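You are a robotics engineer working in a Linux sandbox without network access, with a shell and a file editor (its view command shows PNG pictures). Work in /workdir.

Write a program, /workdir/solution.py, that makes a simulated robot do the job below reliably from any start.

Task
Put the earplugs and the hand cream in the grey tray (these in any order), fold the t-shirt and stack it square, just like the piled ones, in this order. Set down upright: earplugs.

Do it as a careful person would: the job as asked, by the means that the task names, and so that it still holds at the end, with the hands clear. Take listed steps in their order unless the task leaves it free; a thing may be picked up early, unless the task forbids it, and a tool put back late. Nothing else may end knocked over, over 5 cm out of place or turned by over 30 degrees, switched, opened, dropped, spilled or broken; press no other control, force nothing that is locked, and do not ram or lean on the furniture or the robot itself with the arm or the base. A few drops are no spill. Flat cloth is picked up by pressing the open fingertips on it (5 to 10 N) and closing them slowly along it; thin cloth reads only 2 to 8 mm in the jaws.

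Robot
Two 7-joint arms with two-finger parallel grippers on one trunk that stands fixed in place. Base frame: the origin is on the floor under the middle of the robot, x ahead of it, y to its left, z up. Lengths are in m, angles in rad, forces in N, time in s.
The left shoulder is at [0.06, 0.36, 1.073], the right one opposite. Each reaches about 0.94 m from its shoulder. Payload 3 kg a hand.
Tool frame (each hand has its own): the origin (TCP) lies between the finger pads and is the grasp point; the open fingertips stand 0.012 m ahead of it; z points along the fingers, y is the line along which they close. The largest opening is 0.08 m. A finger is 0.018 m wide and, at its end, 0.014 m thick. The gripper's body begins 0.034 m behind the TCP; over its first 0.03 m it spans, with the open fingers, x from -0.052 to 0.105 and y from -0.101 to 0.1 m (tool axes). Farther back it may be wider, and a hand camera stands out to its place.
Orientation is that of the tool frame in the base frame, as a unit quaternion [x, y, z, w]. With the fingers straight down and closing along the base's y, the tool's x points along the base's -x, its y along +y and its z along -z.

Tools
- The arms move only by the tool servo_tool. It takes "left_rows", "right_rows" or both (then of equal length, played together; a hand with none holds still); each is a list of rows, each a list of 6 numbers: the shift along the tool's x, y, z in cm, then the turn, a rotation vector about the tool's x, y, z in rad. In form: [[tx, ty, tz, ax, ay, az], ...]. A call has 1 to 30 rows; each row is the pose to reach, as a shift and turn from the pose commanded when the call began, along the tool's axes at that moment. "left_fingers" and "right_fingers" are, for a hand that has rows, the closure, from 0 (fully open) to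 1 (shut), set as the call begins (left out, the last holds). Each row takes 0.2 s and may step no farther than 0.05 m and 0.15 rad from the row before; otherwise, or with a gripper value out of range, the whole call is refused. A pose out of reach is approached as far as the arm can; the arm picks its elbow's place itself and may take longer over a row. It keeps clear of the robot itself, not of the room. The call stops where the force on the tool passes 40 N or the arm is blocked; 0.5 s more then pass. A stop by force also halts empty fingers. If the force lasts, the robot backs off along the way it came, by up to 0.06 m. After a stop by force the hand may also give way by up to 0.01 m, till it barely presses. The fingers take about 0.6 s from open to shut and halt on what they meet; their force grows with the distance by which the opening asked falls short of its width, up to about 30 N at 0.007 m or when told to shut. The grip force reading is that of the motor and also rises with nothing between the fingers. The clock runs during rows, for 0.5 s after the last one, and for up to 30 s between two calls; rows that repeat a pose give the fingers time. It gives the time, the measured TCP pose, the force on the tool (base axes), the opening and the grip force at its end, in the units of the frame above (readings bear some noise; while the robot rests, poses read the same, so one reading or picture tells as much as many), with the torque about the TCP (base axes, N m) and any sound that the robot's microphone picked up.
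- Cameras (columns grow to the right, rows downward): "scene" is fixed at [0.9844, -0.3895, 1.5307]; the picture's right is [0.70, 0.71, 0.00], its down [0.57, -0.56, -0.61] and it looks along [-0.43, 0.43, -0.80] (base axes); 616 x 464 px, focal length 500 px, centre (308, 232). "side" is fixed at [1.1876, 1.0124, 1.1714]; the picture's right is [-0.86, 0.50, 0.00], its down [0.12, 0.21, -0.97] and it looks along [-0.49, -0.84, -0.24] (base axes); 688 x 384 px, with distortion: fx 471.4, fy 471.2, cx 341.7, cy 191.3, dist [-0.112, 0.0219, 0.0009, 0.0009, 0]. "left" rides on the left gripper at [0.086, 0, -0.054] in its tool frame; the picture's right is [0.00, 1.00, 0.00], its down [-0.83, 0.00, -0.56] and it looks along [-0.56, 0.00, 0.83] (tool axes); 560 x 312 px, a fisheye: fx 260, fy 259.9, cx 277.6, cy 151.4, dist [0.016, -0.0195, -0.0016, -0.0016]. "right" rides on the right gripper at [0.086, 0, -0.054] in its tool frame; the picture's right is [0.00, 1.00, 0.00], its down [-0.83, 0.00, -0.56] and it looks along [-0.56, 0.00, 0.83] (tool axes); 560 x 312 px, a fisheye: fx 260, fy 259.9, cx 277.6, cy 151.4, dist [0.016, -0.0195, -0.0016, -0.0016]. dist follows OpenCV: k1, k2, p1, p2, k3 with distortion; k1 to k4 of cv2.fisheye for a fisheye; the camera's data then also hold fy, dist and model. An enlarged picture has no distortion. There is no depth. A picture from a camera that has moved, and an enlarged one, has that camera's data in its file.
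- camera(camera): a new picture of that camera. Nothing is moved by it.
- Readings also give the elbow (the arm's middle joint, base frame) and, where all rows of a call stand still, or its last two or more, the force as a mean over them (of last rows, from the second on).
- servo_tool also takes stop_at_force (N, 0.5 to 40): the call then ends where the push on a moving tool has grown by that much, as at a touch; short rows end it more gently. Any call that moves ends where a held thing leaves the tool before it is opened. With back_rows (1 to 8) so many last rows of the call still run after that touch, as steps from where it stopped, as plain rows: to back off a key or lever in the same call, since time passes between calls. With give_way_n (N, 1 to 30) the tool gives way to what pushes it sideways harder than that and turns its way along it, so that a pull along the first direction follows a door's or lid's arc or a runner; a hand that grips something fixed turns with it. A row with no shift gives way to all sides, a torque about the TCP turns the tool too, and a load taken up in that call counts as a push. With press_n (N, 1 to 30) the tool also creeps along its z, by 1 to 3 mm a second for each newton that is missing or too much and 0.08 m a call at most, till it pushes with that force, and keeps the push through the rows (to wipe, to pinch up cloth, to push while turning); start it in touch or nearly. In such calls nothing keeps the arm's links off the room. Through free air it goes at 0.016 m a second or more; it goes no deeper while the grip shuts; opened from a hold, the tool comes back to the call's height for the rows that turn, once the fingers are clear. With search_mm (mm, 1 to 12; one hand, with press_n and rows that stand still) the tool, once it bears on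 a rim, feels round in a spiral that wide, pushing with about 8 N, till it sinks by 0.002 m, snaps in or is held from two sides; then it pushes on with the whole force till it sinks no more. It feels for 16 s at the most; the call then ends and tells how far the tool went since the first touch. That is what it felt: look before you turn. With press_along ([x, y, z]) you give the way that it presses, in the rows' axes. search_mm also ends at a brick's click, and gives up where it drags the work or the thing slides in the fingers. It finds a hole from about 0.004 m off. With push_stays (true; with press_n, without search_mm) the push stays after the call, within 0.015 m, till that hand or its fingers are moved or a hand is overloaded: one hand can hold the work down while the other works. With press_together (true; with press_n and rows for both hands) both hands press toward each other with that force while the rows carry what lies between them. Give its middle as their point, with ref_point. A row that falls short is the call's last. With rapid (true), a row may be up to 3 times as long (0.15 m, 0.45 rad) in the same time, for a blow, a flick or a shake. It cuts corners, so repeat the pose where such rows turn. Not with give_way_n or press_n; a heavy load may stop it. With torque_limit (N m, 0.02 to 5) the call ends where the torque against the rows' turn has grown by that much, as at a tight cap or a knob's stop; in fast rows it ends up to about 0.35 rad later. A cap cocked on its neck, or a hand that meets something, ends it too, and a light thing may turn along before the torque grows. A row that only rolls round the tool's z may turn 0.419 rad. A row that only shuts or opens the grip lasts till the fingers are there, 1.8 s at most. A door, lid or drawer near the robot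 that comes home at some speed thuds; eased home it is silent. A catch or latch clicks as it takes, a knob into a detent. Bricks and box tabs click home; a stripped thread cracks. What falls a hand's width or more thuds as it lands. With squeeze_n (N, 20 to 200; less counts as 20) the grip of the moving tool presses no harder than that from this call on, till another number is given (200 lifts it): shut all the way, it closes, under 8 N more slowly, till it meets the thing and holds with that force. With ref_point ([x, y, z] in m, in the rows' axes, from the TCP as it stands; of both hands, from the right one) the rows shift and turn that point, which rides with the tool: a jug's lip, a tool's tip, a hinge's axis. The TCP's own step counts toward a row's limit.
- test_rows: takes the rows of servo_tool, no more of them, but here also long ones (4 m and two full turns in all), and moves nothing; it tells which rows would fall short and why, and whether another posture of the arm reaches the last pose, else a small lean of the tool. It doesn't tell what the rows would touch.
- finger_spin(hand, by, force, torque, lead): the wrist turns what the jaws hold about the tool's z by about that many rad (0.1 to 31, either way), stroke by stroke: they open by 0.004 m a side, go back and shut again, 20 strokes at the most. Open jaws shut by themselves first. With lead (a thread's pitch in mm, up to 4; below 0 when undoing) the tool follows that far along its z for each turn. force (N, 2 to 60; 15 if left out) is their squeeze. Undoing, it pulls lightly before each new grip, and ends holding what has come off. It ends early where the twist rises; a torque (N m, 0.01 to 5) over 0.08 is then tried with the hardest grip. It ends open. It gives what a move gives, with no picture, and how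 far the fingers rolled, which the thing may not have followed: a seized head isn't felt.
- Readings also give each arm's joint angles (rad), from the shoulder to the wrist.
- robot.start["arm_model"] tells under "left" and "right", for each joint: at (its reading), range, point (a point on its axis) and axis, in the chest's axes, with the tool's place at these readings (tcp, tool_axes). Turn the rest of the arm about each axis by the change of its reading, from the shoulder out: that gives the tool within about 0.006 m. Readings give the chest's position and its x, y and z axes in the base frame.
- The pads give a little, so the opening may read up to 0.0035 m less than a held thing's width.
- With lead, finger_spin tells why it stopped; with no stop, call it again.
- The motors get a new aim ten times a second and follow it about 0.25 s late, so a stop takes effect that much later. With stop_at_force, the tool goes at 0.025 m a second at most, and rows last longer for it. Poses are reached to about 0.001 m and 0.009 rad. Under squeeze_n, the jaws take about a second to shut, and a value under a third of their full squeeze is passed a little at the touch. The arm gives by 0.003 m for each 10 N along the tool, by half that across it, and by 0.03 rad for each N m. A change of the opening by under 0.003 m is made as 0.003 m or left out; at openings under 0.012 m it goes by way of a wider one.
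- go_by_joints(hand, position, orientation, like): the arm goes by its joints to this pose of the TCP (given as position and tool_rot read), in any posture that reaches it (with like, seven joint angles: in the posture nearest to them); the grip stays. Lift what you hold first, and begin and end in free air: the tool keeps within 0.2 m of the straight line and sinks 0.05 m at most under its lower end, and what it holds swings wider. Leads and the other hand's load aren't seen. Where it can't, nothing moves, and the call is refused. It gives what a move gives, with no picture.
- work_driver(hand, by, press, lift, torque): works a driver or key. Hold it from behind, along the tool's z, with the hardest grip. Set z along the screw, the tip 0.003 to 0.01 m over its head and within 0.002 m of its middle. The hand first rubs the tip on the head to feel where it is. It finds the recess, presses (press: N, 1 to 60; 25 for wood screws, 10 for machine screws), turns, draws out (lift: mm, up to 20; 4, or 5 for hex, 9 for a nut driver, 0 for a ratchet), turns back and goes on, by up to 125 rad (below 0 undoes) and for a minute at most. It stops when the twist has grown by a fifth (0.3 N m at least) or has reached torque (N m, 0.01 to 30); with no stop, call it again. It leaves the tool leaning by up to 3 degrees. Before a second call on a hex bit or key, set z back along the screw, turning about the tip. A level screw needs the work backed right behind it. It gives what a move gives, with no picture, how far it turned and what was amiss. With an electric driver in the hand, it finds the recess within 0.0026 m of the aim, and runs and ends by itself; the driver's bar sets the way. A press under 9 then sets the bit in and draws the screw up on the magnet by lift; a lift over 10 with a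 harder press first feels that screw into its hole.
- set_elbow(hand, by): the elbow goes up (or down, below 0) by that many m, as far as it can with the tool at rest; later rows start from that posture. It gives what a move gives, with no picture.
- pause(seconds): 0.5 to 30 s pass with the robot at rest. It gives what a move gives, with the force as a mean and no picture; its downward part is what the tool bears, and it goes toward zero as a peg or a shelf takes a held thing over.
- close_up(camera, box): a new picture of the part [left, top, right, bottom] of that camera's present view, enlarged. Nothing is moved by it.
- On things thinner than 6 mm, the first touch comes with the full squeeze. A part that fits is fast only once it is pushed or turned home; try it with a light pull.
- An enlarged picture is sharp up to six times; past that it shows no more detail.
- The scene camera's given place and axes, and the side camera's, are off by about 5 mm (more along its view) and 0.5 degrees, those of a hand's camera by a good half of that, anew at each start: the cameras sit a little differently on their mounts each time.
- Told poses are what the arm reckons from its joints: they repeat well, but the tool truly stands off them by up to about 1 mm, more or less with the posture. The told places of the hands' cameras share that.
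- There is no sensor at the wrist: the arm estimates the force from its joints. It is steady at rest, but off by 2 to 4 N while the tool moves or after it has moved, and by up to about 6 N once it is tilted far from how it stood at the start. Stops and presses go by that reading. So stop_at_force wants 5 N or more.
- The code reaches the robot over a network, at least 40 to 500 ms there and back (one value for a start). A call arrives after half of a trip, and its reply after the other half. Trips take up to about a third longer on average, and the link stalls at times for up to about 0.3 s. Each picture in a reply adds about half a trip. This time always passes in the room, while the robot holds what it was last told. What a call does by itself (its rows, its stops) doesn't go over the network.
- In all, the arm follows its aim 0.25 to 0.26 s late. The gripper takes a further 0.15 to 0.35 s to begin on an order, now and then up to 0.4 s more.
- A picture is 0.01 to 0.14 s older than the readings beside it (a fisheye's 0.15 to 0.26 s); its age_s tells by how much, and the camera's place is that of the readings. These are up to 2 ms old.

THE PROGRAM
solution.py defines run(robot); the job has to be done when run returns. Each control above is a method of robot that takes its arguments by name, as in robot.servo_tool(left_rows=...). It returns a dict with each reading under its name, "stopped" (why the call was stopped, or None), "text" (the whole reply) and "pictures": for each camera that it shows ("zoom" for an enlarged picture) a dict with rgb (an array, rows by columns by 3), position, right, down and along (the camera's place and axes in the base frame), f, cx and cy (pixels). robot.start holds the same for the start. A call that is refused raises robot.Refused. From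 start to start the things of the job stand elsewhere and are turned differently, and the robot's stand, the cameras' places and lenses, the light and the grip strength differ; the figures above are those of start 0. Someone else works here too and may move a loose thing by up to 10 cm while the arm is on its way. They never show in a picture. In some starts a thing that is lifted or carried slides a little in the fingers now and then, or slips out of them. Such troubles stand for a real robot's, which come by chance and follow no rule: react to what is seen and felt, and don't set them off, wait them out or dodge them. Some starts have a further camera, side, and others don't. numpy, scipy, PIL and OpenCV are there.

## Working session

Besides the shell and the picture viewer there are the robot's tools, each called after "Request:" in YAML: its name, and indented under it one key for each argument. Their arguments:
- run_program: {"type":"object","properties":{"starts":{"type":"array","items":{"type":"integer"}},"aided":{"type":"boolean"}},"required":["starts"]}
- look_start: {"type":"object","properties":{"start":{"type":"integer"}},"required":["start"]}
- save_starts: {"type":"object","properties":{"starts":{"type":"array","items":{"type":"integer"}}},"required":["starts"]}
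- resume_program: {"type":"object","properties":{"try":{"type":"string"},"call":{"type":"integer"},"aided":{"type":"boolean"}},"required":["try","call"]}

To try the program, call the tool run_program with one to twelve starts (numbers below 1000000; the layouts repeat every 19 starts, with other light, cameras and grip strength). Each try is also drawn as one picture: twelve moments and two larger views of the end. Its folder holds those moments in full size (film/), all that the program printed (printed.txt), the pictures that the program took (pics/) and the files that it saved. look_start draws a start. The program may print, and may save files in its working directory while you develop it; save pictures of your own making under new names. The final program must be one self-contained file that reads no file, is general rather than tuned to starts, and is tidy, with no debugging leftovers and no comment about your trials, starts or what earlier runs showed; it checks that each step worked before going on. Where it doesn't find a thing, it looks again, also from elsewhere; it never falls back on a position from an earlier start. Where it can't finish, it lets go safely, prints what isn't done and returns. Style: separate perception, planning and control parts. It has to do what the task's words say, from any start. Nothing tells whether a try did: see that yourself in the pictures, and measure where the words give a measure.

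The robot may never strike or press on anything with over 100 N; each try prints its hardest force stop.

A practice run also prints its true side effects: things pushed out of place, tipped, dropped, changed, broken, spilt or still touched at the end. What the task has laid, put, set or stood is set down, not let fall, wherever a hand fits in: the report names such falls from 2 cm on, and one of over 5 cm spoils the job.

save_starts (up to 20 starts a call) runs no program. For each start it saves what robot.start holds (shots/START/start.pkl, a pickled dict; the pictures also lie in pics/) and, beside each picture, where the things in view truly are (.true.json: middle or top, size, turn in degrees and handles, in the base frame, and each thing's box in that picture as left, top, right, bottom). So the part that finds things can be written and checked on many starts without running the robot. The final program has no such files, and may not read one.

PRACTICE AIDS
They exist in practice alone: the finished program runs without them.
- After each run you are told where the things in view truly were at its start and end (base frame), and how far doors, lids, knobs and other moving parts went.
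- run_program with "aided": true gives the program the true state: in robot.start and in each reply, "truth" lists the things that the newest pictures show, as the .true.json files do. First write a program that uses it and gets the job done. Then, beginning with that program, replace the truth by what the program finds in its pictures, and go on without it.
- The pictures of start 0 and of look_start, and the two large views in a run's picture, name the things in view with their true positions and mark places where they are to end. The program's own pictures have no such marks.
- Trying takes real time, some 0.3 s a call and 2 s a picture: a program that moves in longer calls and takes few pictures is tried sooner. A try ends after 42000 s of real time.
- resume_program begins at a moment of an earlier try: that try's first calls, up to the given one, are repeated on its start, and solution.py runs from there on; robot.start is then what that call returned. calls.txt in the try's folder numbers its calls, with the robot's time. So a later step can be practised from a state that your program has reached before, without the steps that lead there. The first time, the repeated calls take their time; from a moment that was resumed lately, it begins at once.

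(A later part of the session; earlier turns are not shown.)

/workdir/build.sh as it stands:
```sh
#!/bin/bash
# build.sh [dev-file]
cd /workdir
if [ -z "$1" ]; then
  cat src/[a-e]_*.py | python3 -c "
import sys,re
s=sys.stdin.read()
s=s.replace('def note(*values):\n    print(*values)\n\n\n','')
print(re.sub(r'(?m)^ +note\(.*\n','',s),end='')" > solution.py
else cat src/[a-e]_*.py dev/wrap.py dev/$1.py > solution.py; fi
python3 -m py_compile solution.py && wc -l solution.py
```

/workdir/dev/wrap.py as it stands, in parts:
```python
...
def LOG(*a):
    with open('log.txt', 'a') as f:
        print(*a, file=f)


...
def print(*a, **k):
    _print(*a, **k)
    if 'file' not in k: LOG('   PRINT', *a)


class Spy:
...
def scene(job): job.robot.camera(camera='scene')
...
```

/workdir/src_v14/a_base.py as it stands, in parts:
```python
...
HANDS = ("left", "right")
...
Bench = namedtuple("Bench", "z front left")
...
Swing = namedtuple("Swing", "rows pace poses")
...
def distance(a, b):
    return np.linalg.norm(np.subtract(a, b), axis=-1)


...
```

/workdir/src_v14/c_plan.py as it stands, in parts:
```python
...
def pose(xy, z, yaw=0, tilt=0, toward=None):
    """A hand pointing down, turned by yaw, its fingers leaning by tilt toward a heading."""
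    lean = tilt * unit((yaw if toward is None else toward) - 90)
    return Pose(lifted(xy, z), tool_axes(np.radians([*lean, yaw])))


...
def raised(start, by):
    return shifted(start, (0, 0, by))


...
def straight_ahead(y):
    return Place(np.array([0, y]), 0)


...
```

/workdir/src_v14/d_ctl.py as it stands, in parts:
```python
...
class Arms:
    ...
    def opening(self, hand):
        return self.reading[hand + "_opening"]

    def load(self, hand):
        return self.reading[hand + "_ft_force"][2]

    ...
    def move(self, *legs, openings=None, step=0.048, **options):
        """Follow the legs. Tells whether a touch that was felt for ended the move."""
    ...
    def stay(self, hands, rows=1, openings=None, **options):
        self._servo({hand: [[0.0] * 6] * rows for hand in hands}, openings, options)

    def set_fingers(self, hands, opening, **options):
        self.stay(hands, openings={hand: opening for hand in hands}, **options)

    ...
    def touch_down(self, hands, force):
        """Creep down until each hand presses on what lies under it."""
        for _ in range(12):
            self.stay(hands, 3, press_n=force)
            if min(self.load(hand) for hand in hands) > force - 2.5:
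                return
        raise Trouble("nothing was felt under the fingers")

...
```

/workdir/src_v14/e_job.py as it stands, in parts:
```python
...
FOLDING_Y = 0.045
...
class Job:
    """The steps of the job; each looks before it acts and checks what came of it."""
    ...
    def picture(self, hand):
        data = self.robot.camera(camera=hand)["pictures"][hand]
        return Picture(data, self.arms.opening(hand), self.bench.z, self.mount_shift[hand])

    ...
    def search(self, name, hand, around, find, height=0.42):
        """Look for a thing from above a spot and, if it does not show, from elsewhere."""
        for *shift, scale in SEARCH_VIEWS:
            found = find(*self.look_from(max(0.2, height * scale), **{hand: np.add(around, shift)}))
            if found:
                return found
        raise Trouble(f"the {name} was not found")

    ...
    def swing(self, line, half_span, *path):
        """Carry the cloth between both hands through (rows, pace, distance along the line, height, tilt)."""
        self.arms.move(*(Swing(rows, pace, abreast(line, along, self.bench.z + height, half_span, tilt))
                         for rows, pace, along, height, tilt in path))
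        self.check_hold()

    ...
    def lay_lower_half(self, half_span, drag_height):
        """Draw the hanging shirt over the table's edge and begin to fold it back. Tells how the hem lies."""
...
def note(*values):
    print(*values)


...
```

View /workdir/v/o.png

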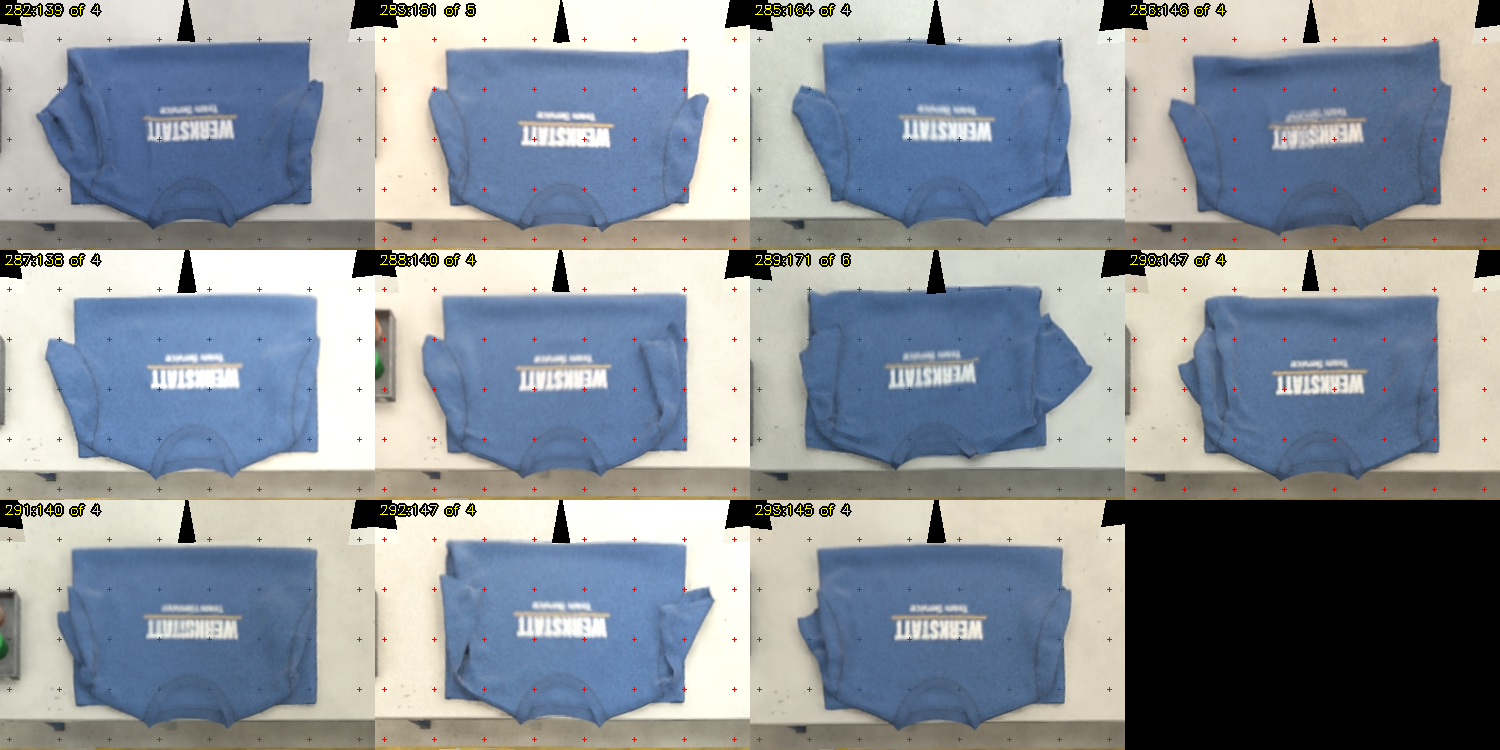

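View /workdir/v/m.png

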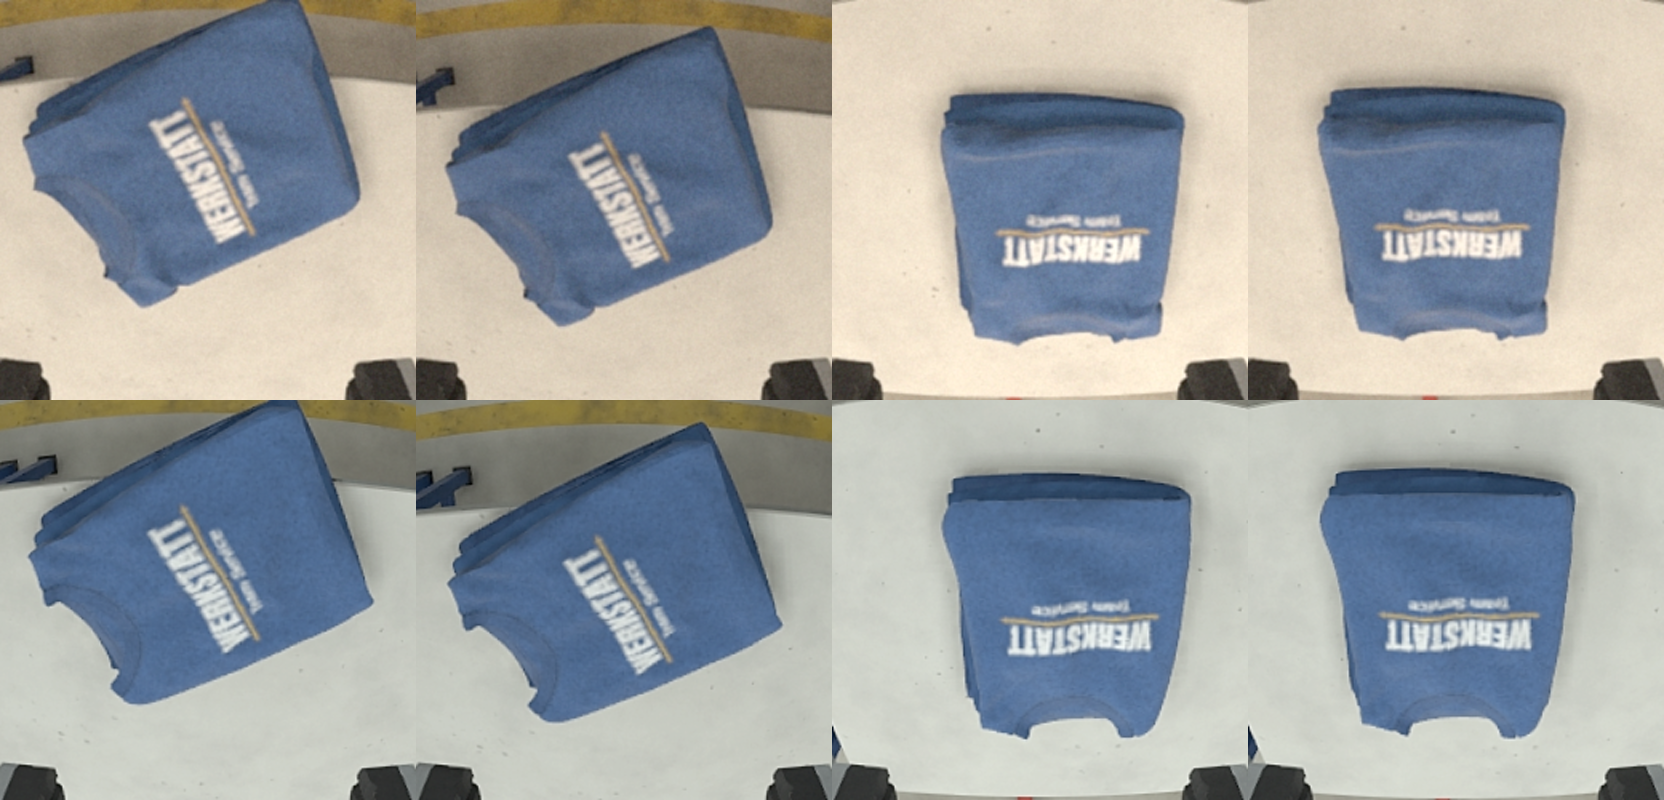

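```bash
cd /workdir; cat > dev/r_slip.py <<'EOF'
def dev(robot):
    job = Job(Spy(robot)); arms = job.arms
    job.bench = Bench(0.7403, 0.536, 0.498)
    LOG(robot.start.get('text'))
    tare = float(np.clip(max(arms.load(hand) for hand in HANDS) - 1.5, 0, 3))
    note('tare', tare)
    arms.touch_down(list(HANDS), 9 + tare)
    arms.set_fingers(list(HANDS), 0, press_n=9 + tare, squeeze_n=200)
    arms.move(Swing(3, "even", {hand: raised(arms.pose(hand), 0.02) for hand in HANDS}))
    half_span = distance(*(arms.pose(hand).point for hand in HANDS)) / 2 + 0.003
    note('half_span', half_span)
    line = straight_ahead(FOLDING_Y)
    try:
        job.swing(line, half_span, (7, "start", 0.62, 0.36, 10), (7, "stop", 0.58, 0.70, 40))
    except Trouble as t:
        LOG(t)
    LOG(arms.reading['text'])
    scene(job)
    for h in HANDS: job.picture(h)
EOF
./build.sh r_slip; R=0.0013 C=2 python3 dev/uv.py 103 284,283,285,286 1
```

```text
1525 solution.py
```

Request:
resume_program:
  try: "103_start284"
  call: 93
  aided: true

```text
start 284: the program ran to its end; ended at 232 s after 7 calls; force stops 0; side effects: work tee is still touched; picture: runs/104_start284/film.png
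truly, at the start (base frame, m): earplugs middle [0.61, 0.075, 0.763], turned -83.0 degrees; grey tray top [0.771, 0.18, 0.744], turned -99.0 degrees; hand cream middle [0.618, -0.027, 0.755], turned 0.0 degrees; work t-shirt middle [0.79, -0.291, 0.757], its own corners (two of the hem, then the upper outer ends) [[0.758, -0.438, 0.742], [0.78, -0.432, 0.741], [0.596, -0.231, 0.741], [0.687, -0.324, 0.746]], the middle of its top edge [0.854, -0.038, 0.746], 32% lying open; grey tray middle [0.771, 0.18, 0.752], turned -99.0 degrees
truly, at the end (base frame, m): earplugs middle [0.804, 0.431, 0.767], turned -68.0 degrees; grey tray top [0.765, 0.432, 0.744], turned -90.0 degrees; hand cream middle [0.743, 0.43, 0.759], turned 15.0 degrees; work t-shirt middle [0.592, 0.05, 1.18], its own corners (two of the hem, then the upper outer ends) [[0.644, -0.161, 0.823], [0.636, 0.277, 0.841], [0.588, 0.294, 1.273], [0.549, -0.156, 1.274]], the middle of its top edge [0.551, 0.049, 1.383], 10% lying open
```

```bash
cd /workdir; cp solution_v14.py solution.py; cut -c1-300 runs/104_start284/log.txt
```

```text
time_s: 217.2
left_position: [0.6865, 0.1663, 0.7558]
left_tool_rot: [0.686, 0.728, 0.0, 0.001]
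left_ft_force: [0.4, -1.0, 0.5]
left_wrist_torque: [0.01, -0.03, 0.14]
left_opening: 0.04
left_grip_force: 0.2
left_joint angles: [0.049, 0.824, 0.264, 1.738, -0.335, 0.62, -1.005]
left_elbow: [0.3451, 0.3241, 1.229]
right_position: [0.7063, -0.1933, 0.7565]
right_tool_rot: [0.726, -0.688, 0.002, 0.0]
right_ft_force: [2.1, -0.5, 1.3]
right_wrist_torque: [0.12, 0.21, 0.09]
right_opening: 0.04
right_grip_force: 0.0
right_joint angles: [0.161, 0.827, 0.099, 1.693, -0.133, 0.625, -1.29]
right_elbow: [0.3429, -0.3061, 1.2262]
left joints allow a turn about the tool's z of: [2.967, -3.84]
right joints allow a turn about the tool's z of: [4.014, -2.793]
chest position: [0.0001, -0.0, 1.073]
chest axes: [[1.0, 0.0, 0.0], [0.0, 1.0, 0.0], [0.0, 0.0, 1.0]]
   # tare 0.0
[1] touch_down<dev<<module> 3 t=218.7 w=23702 | l 0.687,0.166,0.754 F-2,-0,8 o40.0 g0 q0.1,0.8,0.3,1.7,-0.3,0.6,-1.0 | r 0.707,-0.193,0.755 F-1,-0,9 o40.0 g0 q0.2,0.8,0.1,1.7,-0.1,0.6,-1.3
[2] set_fingers<dev<<module> 1 t=224.5 w=23750 | l 0.688,0.165,0.754 F0,0,10 o4.5 g8 q0.1,0.8,0.3,1.7,-0.3,0.6,-1.0 | r 0.707,-0.193,0.755 F0,1,9 o5.1 g6 q0.2,0.8,0.1,1.7,-0.1,0.6,-1.3
[3] dev<<module><_run_code 3 t=226.1 w=23761 | l 0.686,0.166,0.768 F0,-2,-1 o4.5 g7 q0.0,0.8,0.3,1.7,-0.3,0.6,-1.0 | r 0.707,-0.193,0.770 F2,-0,1 o4.8 g5 q0.2,0.8,0.1,1.7,-0.1,0.6,-1.3
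   # half_span 0.1831
[4] swing<dev<<module> 14 t=229.8 w=23792 | l 0.578,0.229,1.440 F1,1,-2 o4.2 g7 q-0.2,-0.4,0.3,1.8,0.2,1.1,-1.5 | r 0.578,-0.139,1.439 F1,1,-1 o4.5 g4 q0.2,-0.3,0.2,1.7,0.1,1.0,-1.2
time_s: 229.8
left_position: [0.5782, 0.2294, 1.4399]
left_tool_rot: [0.664, 0.665, 0.174, 0.295]
left_ft_force: [0.9, 0.8, -2.2]
left_wrist_torque: [-0.19, -0.29, -0.16]
left_opening: 0.0042
left_grip_force: 6.8
left_joint angles: [-0.187, -0.377, 0.321, 1.756, 0.206, 1.051, -1.452]
left_elbow: [0.0221, 0.3262, 1.3959]
right_position: [0.5781, -0.1391, 1.4392]
right_tool_rot: [0.664, -0.664, 0.127, -0.319]
right_ft_force: [0.9, 0.8, -0.7]
right_wrist_torque: [0.08, 0.12, 0.01]
right_opening: 0.0045
right_grip_force: 4.1
right_joint angles: [0.171, -0.274, 0.185, 1.682, 0.086, 1.028, -1.22]
right_elbow: [0.0502, -0.3461, 1.3989]
left joints allow a turn about the tool's z of: [2.269, -3.84]
right joints allow a turn about the tool's z of: [3.665, -2.443]
chest position: [0.0001, -0.0001, 1.073]
chest axes: [[1.0, 0.0, 0.0], [0.0, 1.0, 0.0001], [0.0, -0.0001, 1.0]]
[5] scene<dev<<module> scene t=None w=23795
      T hem 0.654,-0.162,0.824 0.661,0.271,0.843 cuff 0.587,0.292,1.273 0.546,-0.156,1.275 neck 0.551,0.049,1.383 top 1.44 C 0.650,-0.169 0.661,0.271 0.567,0.286 0.545,-0.161
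[6] dev<<module><_run_code left t=None w=23799
      T hem 0.642,-0.159,0.823 0.601,0.284,0.840 cuff 0.584,0.296,1.274 0.548,-0.156,1.275 neck 0.551,0.049,1.383 top 1.44 C 0.638,-0.166 0.621,0.278 0.562,0.292 0.547,-0.161
[7] dev<<module><_run_code right t=None w=23804
      T hem 0.632,-0.164,0.822 0.611,0.277,0.840 cuff 0.585,0.295,1.274 0.550,-0.155,1.274 neck 0.551,0.049,1.383 top 1.44 C 0.628,-0.170 0.622,0.278 0.564,0.292 0.548,-0.161
```

View /workdir/v/o.png

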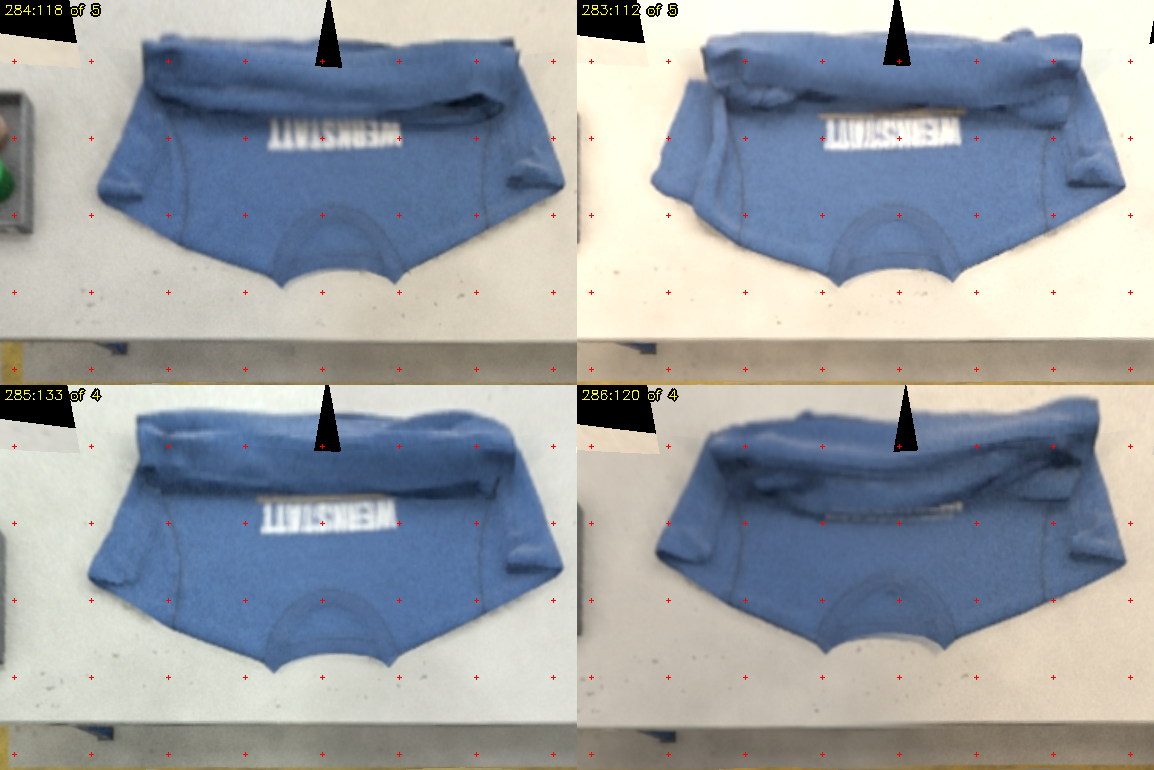

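```bash
cd /workdir; cat > dev/r_slip.py <<'EOF'
def dev(robot):
    job = Job(Spy(robot)); arms = job.arms
    job.bench = Bench(0.7403, 0.536, 0.498)
    arms.touch_down(list(HANDS), 9)
    arms.set_fingers(list(HANDS), 0, press_n=9, squeeze_n=200)
    arms.move(Swing(3, "even", {hand: raised(arms.pose(hand), 0.02) for hand in HANDS}))
    half_span = distance(*(arms.pose(hand).point for hand in HANDS)) / 2 + 0.003
    note('half_span', half_span)
    try:
        job.lay_lower_half(half_span, 0.394)
    except Trouble as t:
        LOG(t)
    scene(job)
EOF
./build.sh r_slip; python3 - <<'EOF'
import glob,re,numpy as np
for f in sorted(glob.glob('/workdir/runs/0[89]*/log.txt')):
    L=[l for l in open(f) if re.match(r'\[\d+\] swing<lay_lower_half',l)]
    if len(L)<3: continue
    print(f.split('/')[3], ' | '.join(' '.join('%s/%s'%m for m in re.findall(r' o([\d.]+) g(-?\d+)',l)) for l in L[:3]))
EOF
```

```text
1519 solution.py
080_start212 3.6/29 3.0/28 | 3.5/29 2.9/29 | 3.4/29 2.9/29
080_start213 3.9/9 2.7/9 | 3.9/9 2.7/8 | 3.9/9 2.3/8
080_start214 3.7/10 3.9/34 | 3.7/10 3.7/34 | 3.7/10 3.7/34
080_start215 4.0/3 3.0/21 | 4.0/3 3.0/21 | 4.0/3 3.0/21
080_start216 3.5/29 4.2/29 | 3.5/30 4.2/29 | 3.2/30 3.8/29
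080_start217 3.4/33 3.4/33 | 3.4/33 3.0/33 | 3.4/33 3.0/33
080_start218 3.7/11 5.3/5 | 3.7/10 4.8/3 | 3.7/11 4.6/3
080_start219 3.8/12 3.2/38 | 3.5/12 3.2/38 | 3.5/12 3.0/38
080_start220 4.2/9 3.6/41 | 4.2/9 3.6/40 | 3.9/9 3.6/41
080_start221 3.8/10 3.4/39 | 3.7/10 3.4/38 | 3.7/10 3.4/39
080_start222 3.8/9 3.5/8 | 3.8/10 3.4/7 | 3.6/9 3.2/7
080_start223 3.6/29 3.3/5 | 3.6/29 3.0/4 | 3.6/29 3.0/5
082_start224 3.4/15 3.8/42 | 3.4/14 3.4/42 | 3.4/14 3.4/42
082_start227 3.5/22 3.5/22 | 3.5/22 3.5/22 | 3.5/22 3.5/22
082_start230 4.2/32 4.2/31 | 3.9/32 3.9/32 | 3.9/32 3.9/32
082_start236 3.5/27 3.7/26 | 3.5/26 3.7/26 | 3.5/26 3.5/26
082_start237 3.6/22 3.4/22 | 3.6/22 3.4/22 | 3.4/22 3.4/22
082_start238 3.6/13 4.3/36 | 3.6/12 4.3/36 | 3.6/12 4.0/36
082_start239 4.1/7 3.3/28 | 4.1/7 3.3/27 | 4.1/7 3.3/27
082_start240 4.1/8 3.6/5 | 4.0/7 3.5/5 | 3.8/7 3.4/5
082_start241 3.8/24 4.9/24 | 3.8/24 4.8/24 | 3.8/24 4.6/24
082_start242 4.0/38 4.0/11 | 4.0/38 4.0/9 | 4.0/38 3.6/9
082_start243 3.5/22 3.2/22 | 3.5/22 2.9/22 | 3.5/22 2.9/21
082_start244 3.6/22 3.0/19 | 3.3/22 3.0/19 | 3.3/22 2.6/19
098_start217 3.4/33 4.2/33 | 3.0/33 4.2/33 | 3.0/34 4.2/33
098_start218 3.7/32 4.4/32 | 3.7/32 4.1/32 | 3.7/32 3.9/32
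098_start227 3.9/22 4.4/22 | 3.9/22 4.4/22 | 3.9/23 4.1/22
098_start230 3.4/32 4.9/21 | 3.4/32 4.9/20 | 3.4/32 4.7/20
098_start236 3.3/26 4.4/26 | 3.3/26 4.4/26 | 3.3/26 4.2/26
098_start238 3.2/36 4.0/9 | 3.2/35 4.0/8 | 3.2/36 4.0/9
098_start240 4.2/10 4.0/33 | 4.2/10 4.0/33 | 4.1/10 3.8/33
098_start243 3.8/22 3.5/22 | 3.8/22 3.5/22 | 3.8/22 3.5/22
098_start258 3.7/22 4.1/3 | 3.6/22 3.7/4 | 3.6/22 3.6/3
098_start266 3.7/42 3.9/42 | 3.6/42 3.8/42 | 3.6/42 3.7/42
098_start267 3.6/12 3.3/7 | 3.6/12 3.0/6 | 3.6/12 3.0/6
098_start269 3.9/24 2.8/24 | 3.9/24 2.5/24 | 3.9/25 2.3/24
```

Request:
resume_program:
  try: "103_start284"
  call: 93
  aided: true

```text
start 284: the program ran to its end; ended at 240 s after 9 calls; force stops 0; side effects: work tee is still touched; picture: runs/105_start284/film.png
truly, at the start (base frame, m): earplugs middle [0.61, 0.075, 0.763], turned -83.0 degrees; grey tray top [0.771, 0.18, 0.744], turned -99.0 degrees; hand cream middle [0.618, -0.027, 0.755], turned 0.0 degrees; work t-shirt middle [0.79, -0.291, 0.757], its own corners (two of the hem, then the upper outer ends) [[0.758, -0.438, 0.742], [0.78, -0.432, 0.741], [0.596, -0.231, 0.741], [0.687, -0.324, 0.746]], the middle of its top edge [0.854, -0.038, 0.746], 32% lying open; grey tray middle [0.771, 0.18, 0.752], turned -99.0 degrees
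truly, at the end (base frame, m): earplugs middle [0.804, 0.431, 0.767], turned -68.0 degrees; grey tray top [0.765, 0.432, 0.744], turned -90.0 degrees; hand cream middle [0.743, 0.43, 0.759], turned 15.0 degrees; work t-shirt middle [0.751, 0.045, 0.775], its own corners (two of the hem, then the upper outer ends) [[0.531, -0.19, 0.702], [0.522, 0.275, 0.722], [0.828, 0.3, 0.77], [0.774, -0.158, 0.753]], the middle of its top edge [0.727, 0.047, 0.852], 48% lying open; grey tray middle [0.765, 0.432, 0.752], turned -90.0 degrees
```

```bash
cd /workdir; cp solution_v14.py solution.py; cut -c1-330 runs/105_start284/log.txt
```

```text
[1] touch_down<dev<<module> 3 t=218.7 w=24149 | l 0.687,0.166,0.754 F-2,-0,8 o40.0 g0 q0.1,0.8,0.3,1.7,-0.3,0.6,-1.0 | r 0.707,-0.193,0.755 F-1,-0,9 o40.0 g0 q0.2,0.8,0.1,1.7,-0.1,0.6,-1.3
[2] set_fingers<dev<<module> 1 t=224.5 w=24206 | l 0.688,0.165,0.754 F0,0,10 o4.5 g8 q0.1,0.8,0.3,1.7,-0.3,0.6,-1.0 | r 0.707,-0.193,0.755 F0,1,9 o5.1 g6 q0.2,0.8,0.1,1.7,-0.1,0.6,-1.3
[3] dev<<module><_run_code 3 t=226.1 w=24221 | l 0.686,0.166,0.768 F0,-2,-1 o4.5 g7 q0.0,0.8,0.3,1.8,-0.3,0.6,-1.0 | r 0.706,-0.194,0.769 F1,-0,1 o4.8 g5 q0.2,0.8,0.1,1.7,-0.1,0.6,-1.3
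   # half_span 0.1831
[4] swing<lay_lower_half<dev 14 t=229.8 w=24256 | l 0.579,0.229,1.440 F2,1,-2 o4.2 g7 q-0.2,-0.4,0.3,1.8,0.2,1.0,-1.5 | r 0.578,-0.138,1.440 F1,0,-1 o4.5 g4 q0.2,-0.3,0.2,1.7,0.1,1.0,-1.2
[5] swing<lay_lower_half<dev 22 t=235.1 w=24303 | l 0.871,0.230,1.136 F-0,1,-2 o4.2 g6 q-0.1,0.6,0.4,1.4,-0.4,0.5,-1.2 | r 0.870,-0.138,1.135 F1,-1,-0 o3.8 g2 q0.1,0.6,0.2,1.3,-0.2,0.5,-1.2
[6] swing<lay_lower_half<dev 12 t=238.3 w=24333 | l 0.760,0.228,0.910 F2,-2,1 o3.8 g6 q-0.1,0.7,0.4,1.5,-0.3,1.0,-1.2 | r 0.760,-0.138,0.910 F2,-1,2 o2.6 g25 q0.2,0.8,0.2,1.4,-0.1,1.0,-1.2
[7] lay_lower_half<dev<<module> left t=None w=24339
      T hem 0.531,-0.190,0.702 0.522,0.275,0.722 cuff 0.828,0.300,0.770 0.774,-0.158,0.753 neck 0.727,0.047,0.852 top 0.909 C 0.879,-0.197 0.850,0.290 0.522,0.275 0.521,-0.183
[8] lay_lower_half<dev<<module> right t=None w=24346
      T hem 0.531,-0.190,0.702 0.522,0.275,0.722 cuff 0.828,0.300,0.770 0.774,-0.158,0.753 neck 0.727,0.047,0.852 top 0.909 C 0.879,-0.197 0.850,0.290 0.522,0.275 0.521,-0.183
[9] scene<dev<<module> scene t=None w=24352
      T hem 0.531,-0.190,0.702 0.522,0.275,0.722 cuff 0.828,0.300,0.770 0.774,-0.158,0.753 neck 0.727,0.047,0.852 top 0.909 C 0.879,-0.197 0.850,0.290 0.522,0.275 0.521,-0.183
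```

```bash
cd /workdir; cat > dev/r_slip.py <<'EOF'
def dev(robot):
    job = Job(Spy(robot)); arms = job.arms
    job.bench = Bench(0.7403, 0.536, 0.498)
    arms.touch_down(list(HANDS), 9)
    arms.set_fingers(list(HANDS), 0, press_n=9, squeeze_n=200)
    arms.move(Swing(3, "even", {hand: raised(arms.pose(hand), 0.02) for hand in HANDS}), openings={'left': 0})
    weak = lambda: [h for h in HANDS if arms.reading[h + '_grip_force'] < 18]
    for name, f in (('plain', lambda h: arms.set_fingers(h, 0)), ('sq200', lambda h: arms.set_fingers(h, 0, squeeze_n=200)),
                    ('sq25', lambda h: arms.set_fingers(h, 0, squeeze_n=25)), ('back200', lambda h: arms.set_fingers(h, 0, squeeze_n=200)),
                    ('0.5mm', lambda h: arms.set_fingers(h, 0.0005)), ('shut', lambda h: arms.set_fingers(h, 0)),
                    ('3.2mm', lambda h: arms.set_fingers(h, 0.0032)), ('shut', lambda h: arms.set_fingers(h, 0))):
        if not weak(): break
        note(name, weak()); f(weak())
    arms.stay(HANDS, 2)
EOF
./build.sh r_slip; python3 - <<'EOF'
import glob,re,numpy as np,collections
S=collections.defaultdict(list)
for f in sorted(glob.glob('/workdir/runs/0[89]*/log.txt')):
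    if not re.search(r'/(080|082|098)_',f): continue
    for l in open(f):
        m=re.match(r'\[\d+\] (\S+) (\d+)',l)
        if not m: continue
        for h,o,g in re.findall(r'\| ([lr]) \S+ \S+ o([\d.]+) g(-?\d+)',l):
            if float(o)<14: S[(m[1],h)].append((float(o),int(g)))
for k,v in S.items():
    v=np.array(v); print(k,len(v),'o',np.percentile(v[:,0],[0,50,100]).round(1),'g',np.percentile(v[:,1],[0,5,25,50,100]).round(), 'weak<6:',(v[:,1]<6).sum())
EOF
```

```text
1520 solution.py
('set_fingers<slide_tray<clear_tray_away', 'l') 36 o [2.6 2.9 3. ] g [16. 18. 20. 21. 41.] weak<6: 0
('slide_tray<clear_tray_away<stack_shirt', 'l') 149 o [2.7 2.9 3. ] g [16. 17. 20. 20. 27.] weak<6: 0
('set_fingers<pinch<pinch', 'r') 173 o [2.3 4.2 8.3] g [ 3.  6. 10. 20. 45.] weak<6: 9
('spread<insist<stack_shirt', 'r') 108 o [3.  3.5 4.7] g [ 5.  9. 22. 29. 42.] weak<6: 1
('set_fingers<pinch<pinch', 'l') 150 o [2.3 3.9 7.9] g [ 4.  5.  8. 12. 45.] weak<6: 8
('spread<insist<stack_shirt', 'l') 72 o [2.1 3.5 4.8] g [ 3.  5.  7. 10. 45.] weak<6: 7
('pinch<pinch<take_edge', 'l') 76 o [2.3 3.8 6.8] g [ 2.  4.  7. 11. 45.] weak<6: 8
('pinch<pinch<take_edge', 'r') 90 o [1.9 3.8 5.3] g [ 4.  6.  9. 22. 44.] weak<6: 4
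('swing<turn_over<insist', 'l') 108 o [2.6 3.4 4.6] g [ 3.  4.  6.  8. 46.] weak<6: 25
('swing<turn_over<insist', 'r') 108 o [3.  3.8 4.6] g [ 5.  6.  7. 11. 45.] weak<6: 4
('swing<lay_lower_half<fold_in_half', 'l') 138 o [3.  3.6 4.2] g [ 3.  7. 11. 22. 42.] weak<6: 3
('swing<lay_lower_half<fold_in_half', 'r') 138 o [2.2 3.6 5.3] g [ 3.  4. 19. 24. 42.] weak<6: 14
('swing<lay_shoulders<fold_in_half', 'l') 72 o [3.  3.6 4.1] g [ 3.  7. 10. 22. 42.] weak<6: 2
('swing<lay_shoulders<fold_in_half', 'r') 72 o [2.1 3.5 4.8] g [ 3.  5. 20. 26. 42.] weak<6: 7
('take_crease<fold_onto_pile<stack_shirt', 'l') 36 o [3.4 5.  7.5] g [ 2.  3. 10. 21. 45.] weak<6: 5
('fold_onto_pile<stack_shirt<dev', 'l') 144 o [2.3 4.4 6.7] g [ 2.  5. 22. 28. 45.] weak<6: 10
('fold_onto_pile<stack_shirt<dev', 'r') 144 o [4.3 6.4 7.4] g [ 5.  6. 10. 15. 41.] weak<6: 3
('set_fingers<slide_tray<return_tray', 'l') 36 o [2.7 2.9 3. ] g [16. 18. 19. 21. 39.] weak<6: 0
('slide_tray<return_tray<dev', 'l') 149 o [2.7 2.9 3. ] g [16. 18. 19. 20. 26.] weak<6: 0
('let_go<attempt<__exit__', 'l') 4 o [0.  0.  0.5] g [ 0.  1.  3.  9. 17.] weak<6: 2
('set_fingers<pick<put_in_tray', 'l') 2 o [0. 0. 0.] g [17. 17. 17. 18. 18.] weak<6: 0
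```

Request:
resume_program:
  try: "103_start284"
  call: 93
  aided: true

```text
start 284: the program ran to its end; ended at 253 s after 12 calls; force stops 0; side effects: work tee is still touched; picture: runs/106_start284/film.png
truly, at the start (base frame, m): earplugs middle [0.61, 0.075, 0.763], turned -83.0 degrees; grey tray top [0.771, 0.18, 0.744], turned -99.0 degrees; hand cream middle [0.618, -0.027, 0.755], turned 0.0 degrees; work t-shirt middle [0.79, -0.291, 0.757], its own corners (two of the hem, then the upper outer ends) [[0.758, -0.438, 0.742], [0.78, -0.432, 0.741], [0.596, -0.231, 0.741], [0.687, -0.324, 0.746]], the middle of its top edge [0.854, -0.038, 0.746], 32% lying open; grey tray middle [0.771, 0.18, 0.752], turned -99.0 degrees
truly, at the end (base frame, m): earplugs middle [0.804, 0.431, 0.767], turned -68.0 degrees; grey tray top [0.765, 0.432, 0.744], turned -90.0 degrees; hand cream middle [0.743, 0.43, 0.759], turned 15.0 degrees; work t-shirt middle [0.815, -0.01, 0.755], its own corners (two of the hem, then the upper outer ends) [[0.823, -0.24, 0.767], [0.825, 0.223, 0.788], [0.706, 0.256, 0.758], [0.745, -0.261, 0.764]], the middle of its top edge [0.638, -0.017, 0.742], 41% lying open; grey tray middle [0.765, 0.432, 0.752], turned -90.0 degrees
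```

```bash
cd /workdir; cp solution_v14.py solution.py; cut -c1-330 runs/106_start284/log.txt
```

```text
[1] touch_down<dev<<module> 3 t=218.7 w=24623 | l 0.687,0.166,0.754 F-2,-0,8 o40.0 g0 q0.1,0.8,0.3,1.7,-0.3,0.6,-1.0 | r 0.707,-0.193,0.755 F-1,-0,9 o40.0 g0 q0.2,0.8,0.1,1.7,-0.1,0.6,-1.3
[2] set_fingers<dev<<module> 1 t=224.5 w=24686 | l 0.688,0.165,0.754 F0,0,10 o4.5 g8 q0.1,0.8,0.3,1.7,-0.3,0.6,-1.0 | r 0.707,-0.193,0.755 F0,1,9 o5.1 g6 q0.2,0.8,0.1,1.7,-0.1,0.6,-1.3
[3] dev<<module><_run_code 3 t=226.1 w=24701 | l 0.686,0.166,0.768 F0,-2,-1 o4.5 g7 q0.0,0.8,0.3,1.7,-0.3,0.6,-1.0 | r 0.707,-0.193,0.770 F2,-0,1 o4.8 g5 q0.2,0.8,0.1,1.7,-0.1,0.6,-1.3
   # plain ['left', 'right']
[4] set_fingers<dev<<module> 1 t=227.2 w=24713 | l 0.686,0.166,0.768 F0,-2,-1 o4.5 g7 q0.0,0.8,0.3,1.7,-0.3,0.6,-1.0 | r 0.707,-0.193,0.770 F2,-1,0 o4.8 g4 q0.2,0.8,0.1,1.7,-0.1,0.6,-1.3
   # sq200 ['left', 'right']
[5] set_fingers<dev<<module> 1 t=228.2 w=24724 | l 0.686,0.166,0.768 F0,-2,-1 o4.5 g7 q0.0,0.8,0.3,1.7,-0.3,0.6,-1.0 | r 0.707,-0.193,0.770 F2,-1,0 o4.8 g5 q0.2,0.8,0.1,1.7,-0.1,0.6,-1.3
   # sq25 ['left', 'right']
[6] set_fingers<dev<<module> 1 t=229.3 w=24738 | l 0.686,0.166,0.768 F0,-2,-1 o4.5 g6 q0.0,0.8,0.3,1.7,-0.3,0.6,-1.0 | r 0.707,-0.193,0.770 F2,-1,0 o4.8 g5 q0.2,0.8,0.1,1.7,-0.1,0.6,-1.3
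   # back200 ['left', 'right']
[7] set_fingers<dev<<module> 1 t=230.4 w=24753 | l 0.686,0.166,0.768 F0,-2,-1 o4.5 g6 q0.0,0.8,0.3,1.7,-0.3,0.6,-1.0 | r 0.707,-0.193,0.770 F2,-1,0 o4.8 g4 q0.2,0.8,0.1,1.7,-0.1,0.6,-1.3
   # 0.5mm ['left', 'right']
[8] set_fingers<dev<<module> 1 t=236.4 w=24818 | l 0.686,0.166,0.768 F0,-2,-1 o4.5 g6 q0.0,0.8,0.3,1.7,-0.3,0.6,-1.0 | r 0.707,-0.193,0.770 F2,-1,0 o4.8 g5 q0.2,0.8,0.1,1.7,-0.1,0.6,-1.3
   # shut ['left', 'right']
[9] set_fingers<dev<<module> 1 t=242.3 w=24884 | l 0.686,0.166,0.768 F0,-2,-1 o4.5 g6 q0.0,0.8,0.3,1.7,-0.3,0.6,-1.0 | r 0.707,-0.193,0.770 F2,-1,0 o4.8 g5 q0.2,0.8,0.1,1.7,-0.1,0.6,-1.3
   # 3.2mm ['left', 'right']
[10] set_fingers<dev<<module> 1 t=245.9 w=24921 | l 0.686,0.166,0.768 F0,-1,-0 o3.8 g25 q0.0,0.8,0.3,1.8,-0.3,0.6,-1.0 | r 0.707,-0.193,0.770 F2,-1,0 o4.8 g5 q0.2,0.8,0.1,1.7,-0.1,0.6,-1.3
   # shut ['right']
[11] set_fingers<dev<<module> 1 t=251.8 w=24985 | r 0.707,-0.193,0.770 F2,-1,0 o4.8 g5 q0.2,0.8,0.1,1.7,-0.1,0.6,-1.3
[12] dev<<module><_run_code 2 t=253.1 w=25000 | l 0.686,0.166,0.768 F0,-1,-0 o3.8 g25 q0.0,0.8,0.3,1.8,-0.3,0.6,-1.0 | r 0.707,-0.193,0.770 F2,-1,0 o4.8 g4 q0.2,0.8,0.1,1.7,-0.1,0.6,-1.3
```

```bash
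cd /workdir; cat > dev/r_slip.py <<'EOF'
def dev(robot):
    job = Job(Spy(robot)); arms = job.arms
    job.bench = Bench(0.7403, 0.536, 0.498)
    arms.touch_down(list(HANDS), 9)
    arms.set_fingers(list(HANDS), 0, press_n=9, squeeze_n=200)
    arms.stay(HANDS, openings={h: arms.opening(h) + 0.0035 for h in HANDS}, press_n=9)
    arms.set_fingers(list(HANDS), 0, press_n=9)
    arms.move(Swing(3, "even", {hand: raised(arms.pose(hand), 0.02) for hand in HANDS}))
    half_span = distance(*(arms.pose(hand).point for hand in HANDS)) / 2 + 0.003
    note('half_span', half_span)
    try:
        job.lay_lower_half(half_span, 0.394)
    except Trouble as t:
        LOG(t)
EOF
./build.sh r_slip
```

```text
1520 solution.py
```

Request:
resume_program:
  try: "103_start284"
  call: 93
  aided: true

```text
start 284: the program ran to its end; ended at 243 s after 10 calls; force stops 0; side effects: work tee is still touched; picture: runs/107_start284/film.png
truly, at the start (base frame, m): earplugs middle [0.61, 0.075, 0.763], turned -83.0 degrees; grey tray top [0.771, 0.18, 0.744], turned -99.0 degrees; hand cream middle [0.618, -0.027, 0.755], turned 0.0 degrees; work t-shirt middle [0.79, -0.291, 0.757], its own corners (two of the hem, then the upper outer ends) [[0.758, -0.438, 0.742], [0.78, -0.432, 0.741], [0.596, -0.231, 0.741], [0.687, -0.324, 0.746]], the middle of its top edge [0.854, -0.038, 0.746], 32% lying open; grey tray middle [0.771, 0.18, 0.752], turned -99.0 degrees
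truly, at the end (base frame, m): earplugs middle [0.804, 0.431, 0.767], turned -68.0 degrees; grey tray top [0.765, 0.432, 0.744], turned -90.0 degrees; hand cream middle [0.743, 0.43, 0.759], turned 15.0 degrees; work t-shirt middle [0.777, 0.045, 0.779], its own corners (two of the hem, then the upper outer ends) [[0.561, -0.194, 0.742], [0.561, 0.276, 0.756], [0.805, 0.301, 0.755], [0.762, -0.151, 0.757]], the middle of its top edge [0.725, 0.047, 0.856], 50% lying open; grey tray middle [0.765, 0.432, 0.752], turned -90.0 degrees
```

```bash
cd /workdir; cp solution_v14.py solution.py; cut -c1-330 runs/107_start284/log.txt; sed -n 100,165p runs/103_start286/calls.txt | tr '\n' ';'; ls dev | tr '\n' ' '
```

```text
[1] touch_down<dev<<module> 3 t=218.7 w=25245 | l 0.687,0.166,0.754 F-2,-0,8 o40.0 g0 q0.1,0.8,0.3,1.7,-0.3,0.6,-1.0 | r 0.707,-0.193,0.755 F-1,-0,9 o40.0 g0 q0.2,0.8,0.1,1.7,-0.1,0.6,-1.3
[2] set_fingers<dev<<module> 1 t=224.5 w=25321 | l 0.688,0.165,0.754 F0,0,10 o4.5 g8 q0.1,0.8,0.3,1.7,-0.3,0.6,-1.0 | r 0.707,-0.193,0.755 F0,1,9 o5.1 g6 q0.2,0.8,0.1,1.7,-0.1,0.6,-1.3
[3] dev<<module><_run_code 1 t=226.2 w=25341 | l 0.688,0.165,0.754 F0,1,10 o7.0 g0 q0.1,0.8,0.3,1.7,-0.3,0.6,-1.0 | r 0.708,-0.193,0.754 F1,1,8 o8.0 g0 q0.2,0.8,0.1,1.7,-0.1,0.6,-1.3
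[4] set_fingers<dev<<module> 1 t=227.4 w=25355 | l 0.687,0.165,0.754 F2,0,8 o3.8 g24 q0.0,0.8,0.3,1.7,-0.3,0.6,-1.0 | r 0.708,-0.193,0.754 F2,0,8 o4.2 g20 q0.2,0.8,0.1,1.7,-0.1,0.6,-1.3
[5] dev<<module><_run_code 3 t=228.9 w=25372 | l 0.686,0.166,0.768 F1,-1,-1 o3.8 g24 q0.0,0.8,0.3,1.8,-0.3,0.6,-1.0 | r 0.706,-0.193,0.769 F0,1,0 o3.8 g20 q0.2,0.8,0.1,1.7,-0.1,0.6,-1.3
   # half_span 0.1828
[6] swing<lay_lower_half<dev 14 t=232.6 w=25414 | l 0.581,0.226,1.442 F1,0,-2 o3.5 g24 q-0.1,-0.4,0.3,1.7,0.2,1.1,-1.4 | r 0.579,-0.140,1.440 F1,-1,0 o3.8 g19 q0.2,-0.3,0.2,1.7,0.1,1.0,-1.2
[7] swing<lay_lower_half<dev 22 t=238.0 w=25472 | l 0.871,0.228,1.135 F2,0,-3 o3.5 g23 q-0.1,0.6,0.4,1.4,-0.4,0.5,-1.2 | r 0.871,-0.136,1.133 F1,1,-1 o3.8 g18 q0.1,0.6,0.2,1.3,-0.2,0.5,-1.2
[8] swing<lay_lower_half<dev 12 t=241.4 w=25509 | l 0.760,0.228,0.911 F0,-2,-0 o3.5 g23 q-0.1,0.7,0.4,1.5,-0.3,1.0,-1.2 | r 0.759,-0.137,0.912 F3,0,1 o3.5 g18 q0.2,0.8,0.2,1.4,-0.1,1.0,-1.2
[9] lay_lower_half<dev<<module> left t=None w=25515
      T hem 0.561,-0.194,0.742 0.561,0.276,0.756 cuff 0.805,0.301,0.755 0.762,-0.152,0.757 neck 0.724,0.047,0.856 top 0.912 C 0.911,-0.197 0.897,0.278 0.561,0.275 0.561,-0.194
[10] lay_lower_half<dev<<module> right t=None w=25523
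      T hem 0.561,-0.194,0.742 0.561,0.276,0.756 cuff 0.805,0.301,0.755 0.762,-0.151,0.757 neck 0.725,0.047,0.855 top 0.912 C 0.911,-0.197 0.897,0.278 0.561,0.275 0.561,-0.194
100 178.1 s servo_tool;101 180.4 s servo_tool;102 181.6 s servo_tool;103 185.0 s servo_tool;104 190.0 s servo_tool;105 193.0 s servo_tool;106 193.0 s camera;107 193.2 s camera;108 194.2 s servo_tool;109 195.8 s servo_tool;110 201.3 s servo_tool;111 202.5 s servo_tool;112 205.8 s servo_tool;113 207.0 s servo_tool;114 208.2 s servo_tool;115 209.4 s servo_tool;116 215.6 s servo_tool;117 216.5 s servo_tool;118 219.6 s servo_tool;119 219.7 s camera;120 219.9 s camera;121 223.3 s servo_tool;122 223.4 s camera;123 226.7 s servo_tool;124 227.8 s servo_tool;125 229.0 s servo_tool;126 230.2 s servo_tool;127 236.0 s servo_tool;128 236.9 s servo_tool;129 238.9 s servo_tool;130 239.0 s camera;131 241.8 s servo_tool;132 243.0 s servo_tool;133 244.2 s servo_tool;134 245.4 s servo_tool;135 246.6 s servo_tool;136 247.5 s servo_tool;137 249.7 s servo_tool;138 249.8 s camera;139 253.4 s servo_tool;140 254.8 s servo_tool;141 256.0 s servo_tool;142 257.1 s servo_tool;143 262.7 s servo_tool;144 264.3 s servo_tool;145 266.2 s servo_tool;146 267.6 s servo_tool;147 268.8 s servo_tool;148 270.0 s servo_tool;149 272.1 s servo_tool;150 277.1 s servo_tool;151 280.3 s servo_tool;152 284.3 s servo_tool;153 287.3 s servo_tool;154 288.5 s servo_tool;155 289.4 s servo_tool;156 291.8 s servo_tool;157 294.5 s servo_tool;158 295.7 s servo_tool;159 296.9 s servo_tool;160 298.0 s servo_tool;161 299.2 s servo_tool;162 300.4 s servo_tool;163 301.6 s servo_tool;164 302.9 s servo_tool;165 304.2 s servo_tool;base.txt caps.py cor.py cz.py dry.py dry2.py dry3.py e1.py e10.py e11.py e12.py e13.py e14.py e15.py e16.py e17.py e18.py e19.py e2.py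 e20.py e21.py e22.py e3.py e4.py e5.py e6.py e7.py e8.py e9.py ed.py fin.py geo.py homes.pkl l2.sh l3.sh lay.sh len.py lg.sh lib0.py lz.py m.py mk.py mm.py mock.py mt.py mz.py o.py om.py op.py op2.py op3.py op4.py op5.py p.sh paths.py pv.py r_fetch.py r_flap.py r_full.py r_grip.py r_hang.py r_hang2.py r_jars.py r_lay.py r_lay2.py r_multi.py r_pin.py r_push.py r_slip.py r_sm.py r_sm2.py r_tip.py r_tmp.py r_var.py r_virt.py r_wipe.py r_x.py rl.sh sc.py search.py see.py sh.sh sk.py sm.sh sm2.py sz.py tj.py uv.py views.py wrap.py zoom.py zz.py 
```

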